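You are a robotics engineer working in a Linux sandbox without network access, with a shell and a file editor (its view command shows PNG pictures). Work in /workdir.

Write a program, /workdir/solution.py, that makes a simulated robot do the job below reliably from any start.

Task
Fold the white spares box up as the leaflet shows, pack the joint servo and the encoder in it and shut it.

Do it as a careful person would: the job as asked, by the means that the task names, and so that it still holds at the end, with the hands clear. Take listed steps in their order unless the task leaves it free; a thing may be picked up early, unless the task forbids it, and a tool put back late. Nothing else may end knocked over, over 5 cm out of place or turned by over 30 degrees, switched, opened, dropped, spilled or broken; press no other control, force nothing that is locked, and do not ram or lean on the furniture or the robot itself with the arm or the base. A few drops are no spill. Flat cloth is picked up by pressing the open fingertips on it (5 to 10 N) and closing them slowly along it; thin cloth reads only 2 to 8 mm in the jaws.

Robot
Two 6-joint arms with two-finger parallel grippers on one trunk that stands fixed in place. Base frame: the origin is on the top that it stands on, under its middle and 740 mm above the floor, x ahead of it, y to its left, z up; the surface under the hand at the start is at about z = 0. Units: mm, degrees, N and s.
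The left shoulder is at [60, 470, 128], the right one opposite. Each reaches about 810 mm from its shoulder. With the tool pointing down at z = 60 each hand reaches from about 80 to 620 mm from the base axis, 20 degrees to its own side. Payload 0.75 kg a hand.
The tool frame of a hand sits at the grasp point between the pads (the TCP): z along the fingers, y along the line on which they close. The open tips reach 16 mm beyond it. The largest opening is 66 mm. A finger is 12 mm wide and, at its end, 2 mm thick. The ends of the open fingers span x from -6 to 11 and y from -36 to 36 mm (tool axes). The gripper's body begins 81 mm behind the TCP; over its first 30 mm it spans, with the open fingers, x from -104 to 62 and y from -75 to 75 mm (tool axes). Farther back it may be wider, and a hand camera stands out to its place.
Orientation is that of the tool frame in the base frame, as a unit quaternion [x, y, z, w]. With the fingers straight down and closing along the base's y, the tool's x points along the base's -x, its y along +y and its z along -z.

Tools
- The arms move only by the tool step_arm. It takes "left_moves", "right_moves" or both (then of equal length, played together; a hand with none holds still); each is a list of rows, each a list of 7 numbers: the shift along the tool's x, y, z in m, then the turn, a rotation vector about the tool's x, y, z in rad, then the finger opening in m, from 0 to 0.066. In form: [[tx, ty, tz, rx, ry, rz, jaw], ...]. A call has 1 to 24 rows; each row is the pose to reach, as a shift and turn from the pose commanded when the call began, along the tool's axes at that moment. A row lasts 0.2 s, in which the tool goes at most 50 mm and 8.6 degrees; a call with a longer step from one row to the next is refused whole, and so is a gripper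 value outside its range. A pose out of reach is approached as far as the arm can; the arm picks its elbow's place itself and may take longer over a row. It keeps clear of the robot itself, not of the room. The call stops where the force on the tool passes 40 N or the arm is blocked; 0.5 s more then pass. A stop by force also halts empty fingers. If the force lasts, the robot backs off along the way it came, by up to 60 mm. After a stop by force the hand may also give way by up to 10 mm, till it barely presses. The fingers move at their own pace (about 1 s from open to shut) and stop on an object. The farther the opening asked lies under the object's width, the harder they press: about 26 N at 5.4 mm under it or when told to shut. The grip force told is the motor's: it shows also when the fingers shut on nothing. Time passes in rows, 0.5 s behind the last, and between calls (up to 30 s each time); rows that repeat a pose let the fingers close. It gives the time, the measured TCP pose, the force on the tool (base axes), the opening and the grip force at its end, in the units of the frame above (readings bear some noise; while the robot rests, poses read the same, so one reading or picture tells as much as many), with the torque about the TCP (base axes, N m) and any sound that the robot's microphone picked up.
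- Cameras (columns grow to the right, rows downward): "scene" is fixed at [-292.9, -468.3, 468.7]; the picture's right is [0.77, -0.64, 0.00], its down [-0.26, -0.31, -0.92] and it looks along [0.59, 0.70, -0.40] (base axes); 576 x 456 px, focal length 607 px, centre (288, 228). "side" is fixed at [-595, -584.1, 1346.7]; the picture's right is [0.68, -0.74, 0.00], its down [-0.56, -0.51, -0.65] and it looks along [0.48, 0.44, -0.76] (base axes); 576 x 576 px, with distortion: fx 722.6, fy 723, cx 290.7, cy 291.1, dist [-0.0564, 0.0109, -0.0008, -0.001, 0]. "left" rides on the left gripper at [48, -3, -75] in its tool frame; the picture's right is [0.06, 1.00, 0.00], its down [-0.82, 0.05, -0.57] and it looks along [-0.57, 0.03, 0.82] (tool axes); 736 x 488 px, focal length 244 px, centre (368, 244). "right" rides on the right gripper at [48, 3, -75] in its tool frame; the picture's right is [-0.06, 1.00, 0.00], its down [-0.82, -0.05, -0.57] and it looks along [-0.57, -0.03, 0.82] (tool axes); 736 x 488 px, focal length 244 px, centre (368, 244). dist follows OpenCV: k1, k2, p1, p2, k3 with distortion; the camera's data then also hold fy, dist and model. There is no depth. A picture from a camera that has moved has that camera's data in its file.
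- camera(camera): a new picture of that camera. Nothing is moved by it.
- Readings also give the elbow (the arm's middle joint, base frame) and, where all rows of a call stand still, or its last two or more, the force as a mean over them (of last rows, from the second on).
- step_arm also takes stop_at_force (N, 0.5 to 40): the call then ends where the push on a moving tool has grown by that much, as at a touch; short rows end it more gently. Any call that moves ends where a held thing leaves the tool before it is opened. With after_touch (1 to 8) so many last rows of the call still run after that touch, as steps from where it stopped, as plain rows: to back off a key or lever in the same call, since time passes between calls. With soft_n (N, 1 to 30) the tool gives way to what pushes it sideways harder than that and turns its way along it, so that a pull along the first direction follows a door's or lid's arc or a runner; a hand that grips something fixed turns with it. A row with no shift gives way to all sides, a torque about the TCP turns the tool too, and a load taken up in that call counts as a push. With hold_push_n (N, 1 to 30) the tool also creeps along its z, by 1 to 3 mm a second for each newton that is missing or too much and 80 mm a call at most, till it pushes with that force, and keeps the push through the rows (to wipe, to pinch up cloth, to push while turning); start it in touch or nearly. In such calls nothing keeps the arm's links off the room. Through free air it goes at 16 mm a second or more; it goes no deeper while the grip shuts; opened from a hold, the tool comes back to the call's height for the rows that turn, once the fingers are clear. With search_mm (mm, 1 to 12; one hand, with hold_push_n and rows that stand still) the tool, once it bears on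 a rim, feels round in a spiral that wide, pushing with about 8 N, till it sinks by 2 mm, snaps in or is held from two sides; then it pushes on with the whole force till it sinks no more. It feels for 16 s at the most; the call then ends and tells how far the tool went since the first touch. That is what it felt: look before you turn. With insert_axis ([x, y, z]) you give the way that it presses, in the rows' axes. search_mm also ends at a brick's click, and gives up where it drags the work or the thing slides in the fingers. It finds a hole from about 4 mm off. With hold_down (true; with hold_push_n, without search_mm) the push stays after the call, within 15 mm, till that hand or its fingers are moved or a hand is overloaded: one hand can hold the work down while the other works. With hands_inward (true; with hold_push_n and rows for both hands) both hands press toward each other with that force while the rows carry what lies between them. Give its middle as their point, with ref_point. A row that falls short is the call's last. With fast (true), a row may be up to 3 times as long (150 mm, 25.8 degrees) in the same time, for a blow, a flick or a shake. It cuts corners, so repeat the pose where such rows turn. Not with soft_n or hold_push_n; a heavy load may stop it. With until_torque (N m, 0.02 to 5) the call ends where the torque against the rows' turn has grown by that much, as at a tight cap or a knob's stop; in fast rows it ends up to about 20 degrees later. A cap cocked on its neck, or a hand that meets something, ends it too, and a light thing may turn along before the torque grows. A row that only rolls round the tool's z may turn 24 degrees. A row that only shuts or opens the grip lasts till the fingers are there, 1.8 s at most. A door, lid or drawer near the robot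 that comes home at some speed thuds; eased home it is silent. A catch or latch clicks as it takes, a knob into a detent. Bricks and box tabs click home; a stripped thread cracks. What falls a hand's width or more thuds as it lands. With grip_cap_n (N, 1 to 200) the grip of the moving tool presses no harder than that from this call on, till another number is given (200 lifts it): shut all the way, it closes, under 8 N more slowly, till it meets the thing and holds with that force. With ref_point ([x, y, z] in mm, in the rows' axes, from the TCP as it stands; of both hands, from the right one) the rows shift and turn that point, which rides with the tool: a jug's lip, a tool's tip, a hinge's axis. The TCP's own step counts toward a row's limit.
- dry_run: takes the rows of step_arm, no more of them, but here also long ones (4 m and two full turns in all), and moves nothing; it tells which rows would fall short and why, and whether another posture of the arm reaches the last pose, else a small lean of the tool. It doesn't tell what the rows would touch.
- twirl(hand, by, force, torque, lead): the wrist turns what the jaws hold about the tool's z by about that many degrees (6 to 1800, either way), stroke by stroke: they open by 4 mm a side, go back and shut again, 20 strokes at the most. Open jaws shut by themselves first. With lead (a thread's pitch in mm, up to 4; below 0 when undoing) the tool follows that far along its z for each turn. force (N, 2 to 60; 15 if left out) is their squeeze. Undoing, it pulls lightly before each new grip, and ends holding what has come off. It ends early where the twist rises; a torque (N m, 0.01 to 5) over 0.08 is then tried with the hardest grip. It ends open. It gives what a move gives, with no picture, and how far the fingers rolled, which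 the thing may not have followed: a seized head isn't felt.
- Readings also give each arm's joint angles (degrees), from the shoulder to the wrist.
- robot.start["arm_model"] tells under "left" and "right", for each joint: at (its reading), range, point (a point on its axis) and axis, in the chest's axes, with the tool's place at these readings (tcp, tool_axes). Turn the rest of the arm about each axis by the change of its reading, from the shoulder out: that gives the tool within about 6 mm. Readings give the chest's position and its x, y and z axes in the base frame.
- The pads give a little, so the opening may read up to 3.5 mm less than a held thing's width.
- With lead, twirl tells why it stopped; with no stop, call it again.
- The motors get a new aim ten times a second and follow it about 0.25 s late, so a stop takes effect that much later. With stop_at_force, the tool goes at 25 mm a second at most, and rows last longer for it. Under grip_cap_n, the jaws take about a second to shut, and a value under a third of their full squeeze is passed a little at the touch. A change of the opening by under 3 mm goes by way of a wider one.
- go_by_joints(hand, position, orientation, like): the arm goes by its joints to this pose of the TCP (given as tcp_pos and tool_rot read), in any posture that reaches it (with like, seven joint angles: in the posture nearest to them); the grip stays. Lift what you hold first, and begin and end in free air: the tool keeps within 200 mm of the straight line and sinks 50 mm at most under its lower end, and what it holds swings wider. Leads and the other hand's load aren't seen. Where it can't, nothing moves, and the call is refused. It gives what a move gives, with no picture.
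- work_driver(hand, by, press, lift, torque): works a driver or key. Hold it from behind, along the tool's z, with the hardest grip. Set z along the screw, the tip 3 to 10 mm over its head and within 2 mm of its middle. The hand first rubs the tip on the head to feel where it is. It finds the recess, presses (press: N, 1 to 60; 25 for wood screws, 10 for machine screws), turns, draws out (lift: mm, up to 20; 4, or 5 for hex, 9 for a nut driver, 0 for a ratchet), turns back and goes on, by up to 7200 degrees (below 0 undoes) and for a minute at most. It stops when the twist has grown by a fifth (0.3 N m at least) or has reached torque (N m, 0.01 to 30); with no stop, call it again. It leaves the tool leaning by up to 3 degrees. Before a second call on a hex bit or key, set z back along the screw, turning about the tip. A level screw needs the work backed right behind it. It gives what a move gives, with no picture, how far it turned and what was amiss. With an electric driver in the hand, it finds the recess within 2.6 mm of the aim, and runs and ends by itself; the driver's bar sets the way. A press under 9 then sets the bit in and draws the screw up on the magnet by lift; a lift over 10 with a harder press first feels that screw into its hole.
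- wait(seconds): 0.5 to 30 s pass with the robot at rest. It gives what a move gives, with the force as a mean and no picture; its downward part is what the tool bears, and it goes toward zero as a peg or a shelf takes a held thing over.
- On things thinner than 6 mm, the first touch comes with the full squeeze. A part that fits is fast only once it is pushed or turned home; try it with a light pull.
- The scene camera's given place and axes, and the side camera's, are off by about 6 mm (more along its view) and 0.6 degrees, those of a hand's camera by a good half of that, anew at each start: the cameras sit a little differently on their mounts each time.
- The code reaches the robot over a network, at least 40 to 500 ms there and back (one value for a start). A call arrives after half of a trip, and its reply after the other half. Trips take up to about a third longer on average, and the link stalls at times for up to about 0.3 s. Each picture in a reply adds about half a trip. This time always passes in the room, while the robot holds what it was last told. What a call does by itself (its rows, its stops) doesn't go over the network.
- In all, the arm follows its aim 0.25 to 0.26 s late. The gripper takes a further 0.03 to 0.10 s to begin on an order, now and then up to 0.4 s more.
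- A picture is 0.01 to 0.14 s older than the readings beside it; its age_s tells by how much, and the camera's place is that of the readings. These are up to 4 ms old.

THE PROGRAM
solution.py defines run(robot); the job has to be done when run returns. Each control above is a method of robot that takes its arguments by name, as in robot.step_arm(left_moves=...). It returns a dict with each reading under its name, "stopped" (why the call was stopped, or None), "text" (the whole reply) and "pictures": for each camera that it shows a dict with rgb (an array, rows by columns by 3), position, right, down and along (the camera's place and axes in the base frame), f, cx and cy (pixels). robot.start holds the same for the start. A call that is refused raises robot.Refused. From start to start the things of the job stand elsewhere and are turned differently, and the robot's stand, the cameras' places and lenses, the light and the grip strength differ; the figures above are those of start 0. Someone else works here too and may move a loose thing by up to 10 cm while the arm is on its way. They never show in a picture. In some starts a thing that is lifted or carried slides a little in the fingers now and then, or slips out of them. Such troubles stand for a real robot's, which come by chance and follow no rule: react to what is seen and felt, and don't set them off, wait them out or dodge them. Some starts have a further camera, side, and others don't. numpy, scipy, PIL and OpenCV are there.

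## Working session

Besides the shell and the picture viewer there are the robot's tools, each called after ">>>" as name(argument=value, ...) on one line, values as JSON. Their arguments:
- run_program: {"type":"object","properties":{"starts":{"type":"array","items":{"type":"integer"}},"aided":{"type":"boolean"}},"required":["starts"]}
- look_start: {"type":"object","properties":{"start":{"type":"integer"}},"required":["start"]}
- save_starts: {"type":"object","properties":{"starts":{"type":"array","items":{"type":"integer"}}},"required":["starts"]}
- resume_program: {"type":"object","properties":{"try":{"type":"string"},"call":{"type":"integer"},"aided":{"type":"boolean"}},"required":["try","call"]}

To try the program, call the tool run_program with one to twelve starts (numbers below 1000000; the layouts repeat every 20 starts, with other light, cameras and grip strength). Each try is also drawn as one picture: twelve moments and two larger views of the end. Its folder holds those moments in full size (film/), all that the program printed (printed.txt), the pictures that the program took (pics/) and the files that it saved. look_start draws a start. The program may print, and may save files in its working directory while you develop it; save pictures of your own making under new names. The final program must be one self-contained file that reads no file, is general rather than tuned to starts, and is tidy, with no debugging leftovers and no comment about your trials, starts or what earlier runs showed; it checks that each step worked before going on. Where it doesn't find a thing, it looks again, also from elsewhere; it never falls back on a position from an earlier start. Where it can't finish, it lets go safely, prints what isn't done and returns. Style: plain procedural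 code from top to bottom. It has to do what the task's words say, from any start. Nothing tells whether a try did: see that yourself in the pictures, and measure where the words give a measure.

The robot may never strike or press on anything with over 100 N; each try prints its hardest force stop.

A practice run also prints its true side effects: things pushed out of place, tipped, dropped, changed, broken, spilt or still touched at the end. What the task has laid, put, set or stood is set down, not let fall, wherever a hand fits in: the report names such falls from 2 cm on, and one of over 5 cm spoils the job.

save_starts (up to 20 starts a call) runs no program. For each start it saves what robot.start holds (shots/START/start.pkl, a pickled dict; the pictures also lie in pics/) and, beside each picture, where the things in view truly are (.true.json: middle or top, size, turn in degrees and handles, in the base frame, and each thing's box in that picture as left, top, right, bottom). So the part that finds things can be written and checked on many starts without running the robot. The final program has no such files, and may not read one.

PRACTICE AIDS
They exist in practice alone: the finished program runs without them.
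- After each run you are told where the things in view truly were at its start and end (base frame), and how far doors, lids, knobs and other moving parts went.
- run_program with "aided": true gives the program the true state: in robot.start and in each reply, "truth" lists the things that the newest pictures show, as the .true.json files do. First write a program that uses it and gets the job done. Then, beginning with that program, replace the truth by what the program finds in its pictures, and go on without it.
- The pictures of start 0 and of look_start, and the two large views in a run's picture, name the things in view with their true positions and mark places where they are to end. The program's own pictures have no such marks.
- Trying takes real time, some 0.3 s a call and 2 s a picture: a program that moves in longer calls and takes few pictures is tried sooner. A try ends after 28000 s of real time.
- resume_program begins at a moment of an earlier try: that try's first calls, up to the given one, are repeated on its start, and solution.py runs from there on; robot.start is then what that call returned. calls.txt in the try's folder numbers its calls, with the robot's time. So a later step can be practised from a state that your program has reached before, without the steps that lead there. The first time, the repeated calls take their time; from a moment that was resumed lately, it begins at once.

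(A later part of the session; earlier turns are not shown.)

>>> run_program(starts=[208,210,212,213,215,216,218])

```text
start 208: the program ran to its end; ended at 935 s after 334 calls; force stops 0; side effects: none; picture: runs/063_start208/film.png
truly, at the start (base frame, mm): white spares box middle [222.0, 110.0, 2.0], turned -7.0 degrees; joint servo middle [114.0, -203.0, 10.0], turned 72.0 degrees; white spares box inside top [222.0, 112.0, 3.0], turned -7.0 degrees; encoder middle [347.0, -229.0, 10.0], turned 128.0 degrees; white spares box right front ear middle [309.0, -8.0, 2.0], turned to -0.0 degrees (shut 90.0, open 0.0); white spares box right side middle [322.0, 99.0, 2.0], turned to -0.0 degrees (shut 90.0, open 0.0); yellow patch lead middle [352.0, -341.0, 3.0]; red patch lead middle [267.0, -341.0, 3.0]; blue patch lead middle [437.0, -342.0, 3.0]; white spares box front wall middle [209.0, 5.0, 2.0], turned to -0.0 degrees (shut 90.0, open 0.0); leaflet middle [580.0, 80.0, 133.0], turned -89.0 degrees; white spares box wall top middle [206.0, -23.0, 2.0], turned to -0.0 degrees (shut 90.0, open 0.0); white spares box right back ear middle [334.0, 204.0, 2.0], turned to 0.0 degrees (shut 90.0, open 0.0); white spares box inner wall middle [203.0, -50.0, 2.0], turned to 0.0 degrees (shut 90.0, open 0.0); yellow banana plug middle [372.0, -443.0, 6.0], turned -93.0 degrees; yellow banana plug middle [332.0, -443.0, 6.0], turned -70.0 degrees
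truly, at the end (base frame, mm): white spares box middle [212.0, 40.0, 2.0], turned 2.0 degrees; joint servo middle [236.0, 43.0, 13.0], turned 92.0 degrees; white spares box inside top [211.0, 41.0, 3.0], turned 2.0 degrees; encoder middle [178.0, 43.0, 13.0], turned 65.0 degrees; white spares box wall top middle [214.0, -39.0, 51.0], turned to 80.9 degrees (shut 90.0, open 0.0); white spares box lid flap middle [214.0, -31.0, 31.0], turned to 87.2 degrees (shut 90.0, open 0.0); white spares box front wall middle [214.0, -42.0, 26.0], turned to 89.5 degrees (shut 90.0, open 0.0); white spares box inner wall middle [214.0, -35.0, 27.0], turned to 98.1 degrees (shut 90.0, open 0.0); white spares box right front ear middle [261.0, -37.0, 26.0], turned to 89.6 degrees (shut 90.0, open 0.0); white spares box back wall middle [209.0, 122.0, 26.0], turned to 87.4 degrees (shut 90.0, open 0.0); white spares box right back ear middle [258.0, 120.0, 26.0], turned to 89.5 degrees (shut 90.0, open 0.0); white spares box left front ear middle [167.0, -40.0, 26.0], turned to 89.6 degrees (shut 90.0, open 0.0); white spares box lid middle [211.0, 47.0, 51.0], turned to 92.4 degrees (shut 90.0, open 0.0); white spares box left back ear middle [160.0, 116.0, 26.0], turned to 89.4 degrees (shut 90.0, open 0.0); white spares box right lid wing middle [284.0, 46.0, 32.0], turned to 88.1 degrees (shut 90.0, open 0.0); white spares box right side middle [288.0, 42.0, 26.0], turned to 90.6 degrees (shut 90.0, open 0.0)
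truly, parts that move: white spares box right front ear turns from 90 (shut) to 0 (open) degrees: -0 at the start, -74 to 154.4 on the way, 89.6 at the end; white spares box right side turns from 90 (shut) to 0 (open) degrees: -0 at the start, -0 to 159.5 on the way, 90.6 at the end; white spares box front wall turns from 90 (shut) to 0 (open) degrees: -0 at the start, -0.2 to 91.3 on the way, 89.5 at the end; white spares box wall top turns from 90 (shut) to 0 (open) degrees: -0 at the start, -1.4 to 97.3 on the way, 80.9 at the end; white spares box right back ear turns from 90 (shut) to 0 (open) degrees: 0 at the start, -74 to 154.7 on the way, 89.5 at the end; white spares box inner wall turns from 90 (shut) to 0 (open) degrees: 0 at the start, -0.1 to 109.4 on the way, 98.1 at the end; white spares box back wall turns from 90 (shut) to 0 (open) degrees: -0 at the start, -0.1 to 90.5 on the way, 87.4 at the end; white spares box lid turns from 90 (shut) to 0 (open) degrees: 0 at the start, -3.4 to 92.4 on the way, 92.4 at the end
The box is folded, packed and shut.

start 210: the program ran to its end; ended at 989 s after 403 calls; force stops 0; side effects: none; picture: runs/063_start210/film.png
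truly, at the start (base frame, mm): white spares box middle [199.0, 118.0, 2.0], turned 25.0 degrees; joint servo middle [125.0, -86.0, 10.0], turned 80.0 degrees; white spares box inside top [198.0, 119.0, 3.0], turned 25.0 degrees; encoder middle [305.0, -106.0, 10.0], turned 90.0 degrees; white spares box inner wall middle [267.0, -29.0, 2.0], turned to 0.0 degrees (shut 90.0, open 0.0); red patch lead middle [317.0, -291.0, 3.0]; white spares box right side middle [290.0, 160.0, 2.0], turned to -0.0 degrees (shut 90.0, open 0.0); yellow patch lead middle [402.0, -291.0, 3.0]; white spares box wall top middle [255.0, -4.0, 2.0], turned to -0.0 degrees (shut 90.0, open 0.0); white spares box right front ear middle [335.0, 63.0, 2.0], turned to -0.0 degrees (shut 90.0, open 0.0); white spares box front wall middle [243.0, 21.0, 2.0], turned to -0.0 degrees (shut 90.0, open 0.0); white spares box right back ear middle [246.0, 256.0, 2.0], turned to 0.0 degrees (shut 90.0, open 0.0); white spares box left front ear middle [152.0, -22.0, 2.0], turned to -0.0 degrees (shut 90.0, open 0.0); blue patch lead middle [487.0, -292.0, 3.0]; leaflet middle [575.0, 34.0, 133.0], turned -85.0 degrees; red banana plug middle [337.0, -393.0, 6.0], turned -100.0 degrees
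truly, at the end (base frame, mm): white spares box middle [209.0, 34.0, 2.0], turned 2.0 degrees; joint servo middle [235.0, 38.0, 13.0], turned 93.0 degrees; white spares box inside top [209.0, 36.0, 3.0], turned 2.0 degrees; encoder middle [179.0, 36.0, 13.0], turned -88.0 degrees; white spares box wall top middle [213.0, -44.0, 50.0], turned to 92.1 degrees (shut 90.0, open 0.0); white spares box lid flap middle [212.0, -36.0, 31.0], turned to 87.1 degrees (shut 90.0, open 0.0); white spares box front wall middle [213.0, -48.0, 26.0], turned to 89.4 degrees (shut 90.0, open 0.0); white spares box right front ear middle [260.0, -42.0, 26.0], turned to 89.6 degrees (shut 90.0, open 0.0); white spares box inner wall middle [213.0, -40.0, 26.0], turned to 87.1 degrees (shut 90.0, open 0.0); white spares box back wall middle [206.0, 117.0, 26.0], turned to 87.4 degrees (shut 90.0, open 0.0); white spares box right back ear middle [255.0, 115.0, 26.0], turned to 89.4 degrees (shut 90.0, open 0.0); white spares box left front ear middle [165.0, -46.0, 26.0], turned to 89.6 degrees (shut 90.0, open 0.0); white spares box lid middle [209.0, 41.0, 51.0], turned to 92.5 degrees (shut 90.0, open 0.0); white spares box left back ear middle [157.0, 111.0, 26.0], turned to 89.4 degrees (shut 90.0, open 0.0); white spares box right lid wing middle [282.0, 41.0, 32.0], turned to 87.8 degrees (shut 90.0, open 0.0); white spares box right side middle [286.0, 37.0, 26.0], turned to 89.6 degrees (shut 90.0, open 0.0)
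truly, parts that move: white spares box inner wall turns from 90 (shut) to 0 (open) degrees: 0 at the start, -0.1 to 109.4 on the way, 87.1 at the end; white spares box right side turns from 90 (shut) to 0 (open) degrees: -0 at the start, -0 to 159.9 on the way, 89.6 at the end; white spares box wall top turns from 90 (shut) to 0 (open) degrees: -0 at the start, -1.2 to 97.2 on the way, 92.1 at the end; white spares box right front ear turns from 90 (shut) to 0 (open) degrees: -0 at the start, -75.1 to 152.9 on the way, 89.6 at the end; white spares box front wall turns from 90 (shut) to 0 (open) degrees: -0 at the start, -0.1 to 91.2 on the way, 89.4 at the end; white spares box right back ear turns from 90 (shut) to 0 (open) degrees: 0 at the start, -75.1 to 152.6 on the way, 89.4 at the end; white spares box left front ear turns from 90 (shut) to 0 (open) degrees: -0 at the start, -65.4 to 154.2 on the way, 89.6 at the end; white spares box right lid wing turns from 90 (shut) to 0 (open) degrees: 0 at the start, 0 to 150.1 on the way, 87.8 at the end
sliding the blank: row 14 (row 14: the arm would meet the robot's body; short by 4.0 mm and 1.0 degrees)
drawing back: row 1 (row 1: the arm would meet the robot's body; short by 6.0 mm and 0.0 degrees)
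sliding the blank: row 12 (row 12: the arm would meet the robot's body; short by 3.0 mm and 1.0 degrees)
drawing back: row 1 (row 1: the arm would meet the robot's body; short by 9.0 mm and 0.0 degrees)
The box is folded, packed and shut.

start 212: the program ran to its end; ended at 869 s after 356 calls; force stops 0; side effects: none; picture: runs/063_start212/film.png
truly, at the start (base frame, mm): white spares box middle [190.0, 153.0, 2.0], turned 14.0 degrees; joint servo middle [383.0, -117.0, 10.0], turned -155.0 degrees; white spares box inside top [189.0, 154.0, 3.0], turned 14.0 degrees; encoder middle [203.0, -73.0, 10.0], turned -133.0 degrees; white spares box inner wall middle [229.0, -4.0, 2.0], turned to 0.0 degrees (shut 90.0, open 0.0); yellow patch lead middle [352.0, -241.0, 3.0]; white spares box wall top middle [222.0, 23.0, 2.0], turned to -0.0 degrees (shut 90.0, open 0.0); white spares box right front ear middle [314.0, 73.0, 2.0], turned to -0.0 degrees (shut 90.0, open 0.0); red patch lead middle [267.0, -241.0, 3.0]; blue patch lead middle [437.0, -242.0, 3.0]; white spares box front wall middle [215.0, 50.0, 2.0], turned to -0.0 degrees (shut 90.0, open 0.0); white spares box right side middle [288.0, 177.0, 2.0], turned to -0.0 degrees (shut 90.0, open 0.0); yellow banana plug middle [332.0, -343.0, 6.0], turned -70.0 degrees; white spares box right back ear middle [262.0, 280.0, 2.0], turned to 0.0 degrees (shut 90.0, open 0.0); yellow banana plug middle [372.0, -343.0, 6.0], turned -93.0 degrees; red banana plug middle [287.0, -343.0, 6.0], turned -100.0 degrees
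truly, at the end (base frame, mm): white spares box middle [201.0, 38.0, 2.0], turned 3.0 degrees; joint servo middle [237.0, 43.0, 13.0], turned -87.0 degrees; white spares box inside top [201.0, 40.0, 3.0], turned 3.0 degrees; encoder middle [171.0, 40.0, 13.0], turned -88.0 degrees; white spares box wall top middle [205.0, -40.0, 50.0], turned to 92.4 degrees (shut 90.0, open 0.0); white spares box lid flap middle [205.0, -32.0, 33.0], turned to 87.8 degrees (shut 90.0, open 0.0); white spares box front wall middle [206.0, -44.0, 26.0], turned to 89.4 degrees (shut 90.0, open 0.0); white spares box right front ear middle [253.0, -38.0, 26.0], turned to 89.6 degrees (shut 90.0, open 0.0); white spares box inner wall middle [205.0, -36.0, 26.0], turned to 86.7 degrees (shut 90.0, open 0.0); white spares box back wall middle [197.0, 121.0, 26.0], turned to 87.3 degrees (shut 90.0, open 0.0); white spares box right back ear middle [246.0, 119.0, 26.0], turned to 89.4 degrees (shut 90.0, open 0.0); white spares box left front ear middle [158.0, -43.0, 26.0], turned to 89.6 degrees (shut 90.0, open 0.0); white spares box lid middle [201.0, 45.0, 52.0], turned to 91.7 degrees (shut 90.0, open 0.0); white spares box left back ear middle [148.0, 114.0, 26.0], turned to 89.4 degrees (shut 90.0, open 0.0); white spares box right lid wing middle [274.0, 46.0, 33.0], turned to 87.8 degrees (shut 90.0, open 0.0); white spares box right side middle [278.0, 42.0, 26.0], turned to 89.6 degrees (shut 90.0, open 0.0)
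truly, parts that move: white spares box inner wall turns from 90 (shut) to 0 (open) degrees: 0 at the start, -0.1 to 109.6 on the way, 86.7 at the end; white spares box wall top turns from 90 (shut) to 0 (open) degrees: -0 at the start, -0.2 to 97.3 on the way, 92.4 at the end; white spares box right front ear turns from 90 (shut) to 0 (open) degrees: -0 at the start, -74.8 to 154.2 on the way, 89.6 at the end; white spares box front wall turns from 90 (shut) to 0 (open) degrees: -0 at the start, -0.1 to 91.3 on the way, 89.4 at the end; white spares box right side turns from 90 (shut) to 0 (open) degrees: -0 at the start, -0 to 159.8 on the way, 89.6 at the end; white spares box right back ear turns from 90 (shut) to 0 (open) degrees: 0 at the start, -74.8 to 153.5 on the way, 89.4 at the end; white spares box back wall turns from 90 (shut) to 0 (open) degrees: -0 at the start, -0.1 to 90.5 on the way, 87.3 at the end; white spares box right lid wing turns from 90 (shut) to 0 (open) degrees: 0 at the start, 0 to 150.2 on the way, 87.8 at the end
The box is folded, packed and shut.

start 213: the program ran to its end; ended at 943 s after 383 calls; force stops 0; side effects: none; picture: runs/063_start213/film.png
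truly, at the start (base frame, mm): white spares box middle [282.0, 136.0, 2.0], turned -9.0 degrees; joint servo middle [205.0, -173.0, 10.0], turned -24.0 degrees; white spares box inside top [283.0, 138.0, 3.0], turned -9.0 degrees; encoder middle [345.0, -124.0, 10.0], turned -59.0 degrees; white spares box right back ear middle [399.0, 224.0, 2.0], turned to 0.0 degrees (shut 90.0, open 0.0); white spares box right side middle [382.0, 120.0, 2.0], turned to -0.0 degrees (shut 90.0, open 0.0); white spares box back wall middle [299.0, 241.0, 2.0], turned to -0.0 degrees (shut 90.0, open 0.0); white spares box right front ear middle [365.0, 14.0, 2.0], turned to -0.0 degrees (shut 90.0, open 0.0); white spares box inner wall middle [257.0, -24.0, 2.0], turned to 0.0 degrees (shut 90.0, open 0.0); white spares box wall top middle [261.0, 4.0, 2.0], turned to -0.0 degrees (shut 90.0, open 0.0); white spares box front wall middle [265.0, 31.0, 2.0], turned to -0.0 degrees (shut 90.0, open 0.0); white spares box right lid wing middle [405.0, 329.0, 2.0], turned to 0.0 degrees (shut 90.0, open 0.0); white spares box lid middle [315.0, 341.0, 2.0], turned to 0.0 degrees (shut 90.0, open 0.0); leaflet middle [589.0, 56.0, 133.0], turned -93.0 degrees; white spares box left back ear middle [199.0, 256.0, 2.0], turned to 0.0 degrees (shut 90.0, open 0.0); white spares box left side middle [182.0, 152.0, 2.0], turned to -0.0 degrees (shut 90.0, open 0.0)
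truly, at the end (base frame, mm): white spares box middle [206.0, 37.0, 2.0], turned 3.0 degrees; joint servo middle [242.0, 41.0, 13.0], turned -87.0 degrees; white spares box inside top [206.0, 39.0, 3.0], turned 3.0 degrees; encoder middle [174.0, 38.0, 13.0], turned -88.0 degrees; white spares box wall top middle [210.0, -41.0, 51.0], turned to 88.2 degrees (shut 90.0, open 0.0); white spares box lid flap middle [210.0, -33.0, 33.0], turned to 87.7 degrees (shut 90.0, open 0.0); white spares box front wall middle [210.0, -45.0, 26.0], turned to 89.4 degrees (shut 90.0, open 0.0); white spares box inner wall middle [210.0, -38.0, 27.0], turned to 90.9 degrees (shut 90.0, open 0.0); white spares box right front ear middle [257.0, -39.0, 26.0], turned to 89.6 degrees (shut 90.0, open 0.0); white spares box left front ear middle [163.0, -44.0, 26.0], turned to 89.6 degrees (shut 90.0, open 0.0); white spares box back wall middle [202.0, 120.0, 26.0], turned to 87.3 degrees (shut 90.0, open 0.0); white spares box right back ear middle [251.0, 118.0, 26.0], turned to 89.4 degrees (shut 90.0, open 0.0); white spares box lid middle [205.0, 44.0, 52.0], turned to 91.8 degrees (shut 90.0, open 0.0); white spares box left back ear middle [153.0, 113.0, 26.0], turned to 89.4 degrees (shut 90.0, open 0.0); white spares box right lid wing middle [278.0, 45.0, 33.0], turned to 87.9 degrees (shut 90.0, open 0.0); white spares box right side middle [282.0, 41.0, 26.0], turned to 90.1 degrees (shut 90.0, open 0.0)
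truly, parts that move: white spares box right back ear turns from 90 (shut) to 0 (open) degrees: 0 at the start, -75.6 to 154.4 on the way, 89.4 at the end; white spares box right side turns from 90 (shut) to 0 (open) degrees: -0 at the start, -0 to 160 on the way, 90.1 at the end; white spares box back wall turns from 90 (shut) to 0 (open) degrees: -0 at the start, -0.1 to 90.5 on the way, 87.3 at the end; white spares box right front ear turns from 90 (shut) to 0 (open) degrees: -0 at the start, -75.7 to 154.8 on the way, 89.6 at the end; white spares box inner wall turns from 90 (shut) to 0 (open) degrees: 0 at the start, -0.1 to 109.6 on the way, 90.9 at the end; white spares box wall top turns from 90 (shut) to 0 (open) degrees: -0 at the start, -1.5 to 97.2 on the way, 88.2 at the end; white spares box front wall turns from 90 (shut) to 0 (open) degrees: -0 at the start, -0.1 to 91.1 on the way, 89.4 at the end; white spares box right lid wing turns from 90 (shut) to 0 (open) degrees: 0 at the start, 0 to 150.2 on the way, 87.9 at the end
The box is folded, packed and shut.

start 215: the program ran to its end; ended at 971 s after 370 calls; force stops 0; side effects: none; picture: runs/063_start215/film.png
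truly, at the start (base frame, mm): white spares box middle [191.0, 21.0, 2.0], turned 14.0 degrees; joint servo middle [238.0, -209.0, 10.0], turned -150.0 degrees; white spares box inside top [191.0, 23.0, 3.0], turned 14.0 degrees; encoder middle [386.0, -186.0, 10.0], turned -92.0 degrees; white spares box right side middle [290.0, 46.0, 2.0], turned to -0.0 degrees (shut 90.0, open 0.0); white spares box right front ear middle [316.0, -58.0, 2.0], turned to -0.0 degrees (shut 90.0, open 0.0); leaflet middle [511.0, 142.0, 133.0], turned -84.0 degrees; white spares box right back ear middle [263.0, 149.0, 2.0], turned to 0.0 degrees (shut 90.0, open 0.0); white spares box front wall middle [218.0, -82.0, 2.0], turned to -0.0 degrees (shut 90.0, open 0.0); white spares box wall top middle [225.0, -109.0, 2.0], turned to -0.0 degrees (shut 90.0, open 0.0); white spares box inner wall middle [231.0, -136.0, 2.0], turned to 0.0 degrees (shut 90.0, open 0.0); white spares box back wall middle [165.0, 124.0, 2.0], turned to -0.0 degrees (shut 90.0, open 0.0); white spares box right lid wing middle [228.0, 248.0, 2.0], turned to 0.0 degrees (shut 90.0, open 0.0); white spares box left side middle [93.0, -4.0, 2.0], turned to -0.0 degrees (shut 90.0, open 0.0); white spares box left front ear middle [120.0, -108.0, 2.0], turned to -0.0 degrees (shut 90.0, open 0.0); yellow patch lead middle [302.0, -341.0, 3.0]
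truly, at the end (base frame, mm): white spares box middle [203.0, 30.0, 2.0], turned 4.0 degrees; joint servo middle [240.0, 33.0, 13.0], turned -87.0 degrees; white spares box inside top [203.0, 31.0, 3.0], turned 4.0 degrees; encoder middle [168.0, 28.0, 13.0], turned 94.0 degrees; white spares box wall top middle [209.0, -49.0, 50.0], turned to 92.4 degrees (shut 90.0, open 0.0); white spares box lid flap middle [208.0, -41.0, 31.0], turned to 87.2 degrees (shut 90.0, open 0.0); white spares box front wall middle [209.0, -52.0, 26.0], turned to 89.4 degrees (shut 90.0, open 0.0); white spares box inner wall middle [208.0, -45.0, 26.0], turned to 86.8 degrees (shut 90.0, open 0.0); white spares box right front ear middle [256.0, -46.0, 26.0], turned to 89.6 degrees (shut 90.0, open 0.0); white spares box back wall middle [198.0, 112.0, 26.0], turned to 87.4 degrees (shut 90.0, open 0.0); white spares box left front ear middle [162.0, -52.0, 26.0], turned to 89.6 degrees (shut 90.0, open 0.0); white spares box right back ear middle [247.0, 111.0, 26.0], turned to 89.4 degrees (shut 90.0, open 0.0); white spares box lid middle [203.0, 37.0, 51.0], turned to 92.3 degrees (shut 90.0, open 0.0); white spares box left back ear middle [149.0, 105.0, 26.0], turned to 89.4 degrees (shut 90.0, open 0.0); white spares box right lid wing middle [276.0, 38.0, 32.0], turned to 88.2 degrees (shut 90.0, open 0.0); white spares box right side middle [280.0, 35.0, 26.0], turned to 90.4 degrees (shut 90.0, open 0.0)
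truly, parts that move: white spares box right side turns from 90 (shut) to 0 (open) degrees: -0 at the start, -0 to 160 on the way, 90.4 at the end; white spares box right front ear turns from 90 (shut) to 0 (open) degrees: -0 at the start, -75.5 to 154.3 on the way, 89.6 at the end; white spares box right back ear turns from 90 (shut) to 0 (open) degrees: 0 at the start, -75.4 to 154.8 on the way, 89.4 at the end; white spares box front wall turns from 90 (shut) to 0 (open) degrees: -0 at the start, -0.1 to 91.2 on the way, 89.4 at the end; white spares box wall top turns from 90 (shut) to 0 (open) degrees: -0 at the start, -0.8 to 97 on the way, 92.4 at the end; white spares box inner wall turns from 90 (shut) to 0 (open) degrees: 0 at the start, 0 to 109.9 on the way, 86.8 at the end; white spares box back wall turns from 90 (shut) to 0 (open) degrees: -0 at the start, -0.1 to 90.5 on the way, 87.4 at the end; white spares box right lid wing turns from 90 (shut) to 0 (open) degrees: 0 at the start, 0 to 150.9 on the way, 88.2 at the end
setting the servo aside: the servo isn't in the fingers
The box is folded, packed and shut.

start 216: the program ran to its end; ended at 971 s after 374 calls; force stops 0; side effects: none; picture: runs/063_start216/film.png
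truly, at the start (base frame, mm): white spares box middle [206.0, 109.0, 2.0], turned -23.0 degrees; joint servo middle [182.0, -121.0, 10.0], turned 112.0 degrees; white spares box inside top [207.0, 111.0, 3.0], turned -23.0 degrees; encoder middle [379.0, -153.0, 10.0], turned -26.0 degrees; white spares box right back ear middle [341.0, 166.0, 2.0], turned to 0.0 degrees (shut 90.0, open 0.0); white spares box right front ear middle [256.0, -30.0, 2.0], turned to -0.0 degrees (shut 90.0, open 0.0); white spares box right lid wing middle [374.0, 266.0, 2.0], turned to 0.0 degrees (shut 90.0, open 0.0); leaflet middle [565.0, 251.0, 133.0], turned -88.0 degrees; white spares box right side middle [299.0, 69.0, 2.0], turned to -0.0 degrees (shut 90.0, open 0.0); white spares box back wall middle [249.0, 207.0, 2.0], turned to -0.0 degrees (shut 90.0, open 0.0); white spares box inner wall middle [142.0, -39.0, 2.0], turned to 0.0 degrees (shut 90.0, open 0.0); white spares box wall top middle [153.0, -14.0, 2.0], turned to -0.0 degrees (shut 90.0, open 0.0); white spares box lid middle [289.0, 299.0, 2.0], turned to 0.0 degrees (shut 90.0, open 0.0); white spares box front wall middle [164.0, 12.0, 2.0], turned to -0.0 degrees (shut 90.0, open 0.0); red patch lead middle [317.0, -291.0, 3.0]; yellow patch lead middle [402.0, -291.0, 3.0]
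truly, at the end (base frame, mm): white spares box middle [207.0, 32.0, 2.0], turned 1.0 degrees; joint servo middle [232.0, 36.0, 13.0], turned 90.0 degrees; white spares box inside top [207.0, 34.0, 3.0], turned 1.0 degrees; encoder middle [178.0, 35.0, 13.0], turned -89.0 degrees; white spares box wall top middle [209.0, -47.0, 51.0], turned to 90.1 degrees (shut 90.0, open 0.0); white spares box lid flap middle [209.0, -38.0, 32.0], turned to 87.4 degrees (shut 90.0, open 0.0); white spares box front wall middle [209.0, -50.0, 26.0], turned to 89.4 degrees (shut 90.0, open 0.0); white spares box right front ear middle [256.0, -46.0, 26.0], turned to 89.6 degrees (shut 90.0, open 0.0); white spares box inner wall middle [209.0, -43.0, 26.0], turned to 89.1 degrees (shut 90.0, open 0.0); white spares box back wall middle [205.0, 115.0, 26.0], turned to 87.4 degrees (shut 90.0, open 0.0); white spares box right back ear middle [255.0, 111.0, 26.0], turned to 89.4 degrees (shut 90.0, open 0.0); white spares box left front ear middle [162.0, -47.0, 26.0], turned to 89.6 degrees (shut 90.0, open 0.0); white spares box lid middle [207.0, 39.0, 51.0], turned to 92.2 degrees (shut 90.0, open 0.0); white spares box left back ear middle [157.0, 109.0, 26.0], turned to 89.4 degrees (shut 90.0, open 0.0); white spares box right lid wing middle [280.0, 37.0, 32.0], turned to 87.9 degrees (shut 90.0, open 0.0); white spares box right side middle [284.0, 33.0, 26.0], turned to 89.8 degrees (shut 90.0, open 0.0)
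truly, parts that move: white spares box right back ear turns from 90 (shut) to 0 (open) degrees: 0 at the start, -75.5 to 153.6 on the way, 89.4 at the end; white spares box right front ear turns from 90 (shut) to 0 (open) degrees: -0 at the start, -75.5 to 153.4 on the way, 89.6 at the end; white spares box right lid wing turns from 90 (shut) to 0 (open) degrees: 0 at the start, 0 to 150.3 on the way, 87.9 at the end; white spares box right side turns from 90 (shut) to 0 (open) degrees: -0 at the start, -0 to 160 on the way, 89.8 at the end; white spares box back wall turns from 90 (shut) to 0 (open) degrees: -0 at the start, -0.1 to 90.5 on the way, 87.4 at the end; white spares box inner wall turns from 90 (shut) to 0 (open) degrees: 0 at the start, 0 to 109.3 on the way, 89.1 at the end; white spares box wall top turns from 90 (shut) to 0 (open) degrees: -0 at the start, -0.9 to 97.1 on the way, 90.1 at the end; white spares box lid turns from 90 (shut) to 0 (open) degrees: 0 at the start, -1.6 to 92.2 on the way, 92.2 at the end
while trying to pack the servo: the servo isn't in the fingers
The box is folded, packed and shut.

start 218: the program ran to its end; ended at 858 s after 360 calls; force stops 0; side effects: none; picture: runs/063_start218/film.png
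truly, at the start (base frame, mm): white spares box middle [201.0, 115.0, 2.0], turned 30.0 degrees; joint servo middle [246.0, -125.0, 10.0], turned 55.0 degrees; white spares box inside top [200.0, 116.0, 3.0], turned 30.0 degrees; encoder middle [469.0, -108.0, 10.0], turned 116.0 degrees; yellow patch lead middle [402.0, -241.0, 3.0]; red patch lead middle [317.0, -241.0, 3.0]; blue patch lead middle [487.0, -242.0, 3.0]; yellow banana plug middle [382.0, -343.0, 6.0], turned -70.0 degrees; red banana plug middle [337.0, -343.0, 6.0], turned -100.0 degrees; yellow banana plug middle [422.0, -343.0, 6.0], turned -93.0 degrees; red banana plug middle [297.0, -343.0, 6.0], turned -100.0 degrees; white spares box right side middle [288.0, 166.0, 2.0], turned to -0.0 degrees (shut 90.0, open 0.0); blue banana plug middle [467.0, -343.0, 6.0], turned -96.0 degrees; white spares box right front ear middle [342.0, 73.0, 2.0], turned to -0.0 degrees (shut 90.0, open 0.0); blue banana plug middle [507.0, -343.0, 6.0], turned -80.0 degrees; white spares box inner wall middle [282.0, -25.0, 2.0], turned to 0.0 degrees (shut 90.0, open 0.0)
truly, at the end (base frame, mm): white spares box middle [215.0, 28.0, 2.0], turned 3.0 degrees; joint servo middle [241.0, 32.0, 13.0], turned 93.0 degrees; white spares box inside top [215.0, 30.0, 3.0], turned 3.0 degrees; encoder middle [182.0, 29.0, 13.0], turned 92.0 degrees; white spares box wall top middle [220.0, -50.0, 51.0], turned to 81.1 degrees (shut 90.0, open 0.0); white spares box lid flap middle [220.0, -42.0, 34.0], turned to 88.0 degrees (shut 90.0, open 0.0); white spares box front wall middle [220.0, -53.0, 26.0], turned to 89.5 degrees (shut 90.0, open 0.0); white spares box inner wall middle [220.0, -46.0, 27.0],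 turned to 98.0 degrees (shut 90.0, open 0.0); white spares box right front ear middle [268.0, -47.0, 26.0], turned to 89.6 degrees (shut 90.0, open 0.0); white spares box left front ear middle [173.0, -53.0, 26.0], turned to 89.6 degrees (shut 90.0, open 0.0); white spares box back wall middle [211.0, 111.0, 26.0], turned to 87.3 degrees (shut 90.0, open 0.0); white spares box right back ear middle [260.0, 110.0, 26.0], turned to 89.4 degrees (shut 90.0, open 0.0); white spares box lid middle [215.0, 36.0, 52.0], turned to 91.5 degrees (shut 90.0, open 0.0); white spares box left back ear middle [162.0, 104.0, 26.0], turned to 89.4 degrees (shut 90.0, open 0.0); white spares box right lid wing middle [288.0, 36.0, 33.0], turned to 87.7 degrees (shut 90.0, open 0.0); white spares box right side middle [292.0, 33.0, 26.0], turned to 89.3 degrees (shut 90.0, open 0.0)
truly, parts that move: white spares box right side turns from 90 (shut) to 0 (open) degrees: -0 at the start, -0 to 160.1 on the way, 89.3 at the end; white spares box right front ear turns from 90 (shut) to 0 (open) degrees: -0 at the start, -75.9 to 154.7 on the way, 89.6 at the end; white spares box inner wall turns from 90 (shut) to 0 (open) degrees: 0 at the start, -0.1 to 110.4 on the way, 98 at the end; white spares box right back ear turns from 90 (shut) to 0 (open) degrees: 0 at the start, -75.9 to 152.6 on the way, 89.4 at the end; white spares box right lid wing turns from 90 (shut) to 0 (open) degrees: 0 at the start, 0 to 149.9 on the way, 87.7 at the end; white spares box back wall turns from 90 (shut) to 0 (open) degrees: -0 at the start, -0.1 to 90.5 on the way, 87.3 at the end; white spares box lid turns from 90 (shut) to 0 (open) degrees: 0 at the start, -2.5 to 91.5 on the way, 91.5 at the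 end; white spares box lid flap turns from 90 (shut) to 0 (open) degrees: 0 at the start, -15.6 to 100.9 on the way, 88 at the end
The box is folded, packed and shut.
```

```bash
cd /workdir; ls; wc -l solution.py dev/*.py
```

```text
ck
dev
dev_0207
dev_0320
dev_old
dev_solution.py
merge.py
pics
runs
shots
solution.py
start0
tmp
  1444 solution.py
    49 dev/clear.py
    94 dev/harness.py
   269 dev/motion.py
   142 dev/seeing.py
    21 dev/t_track.py
   589 dev/task.py
   474 dev/vision.py
  3082 total
```

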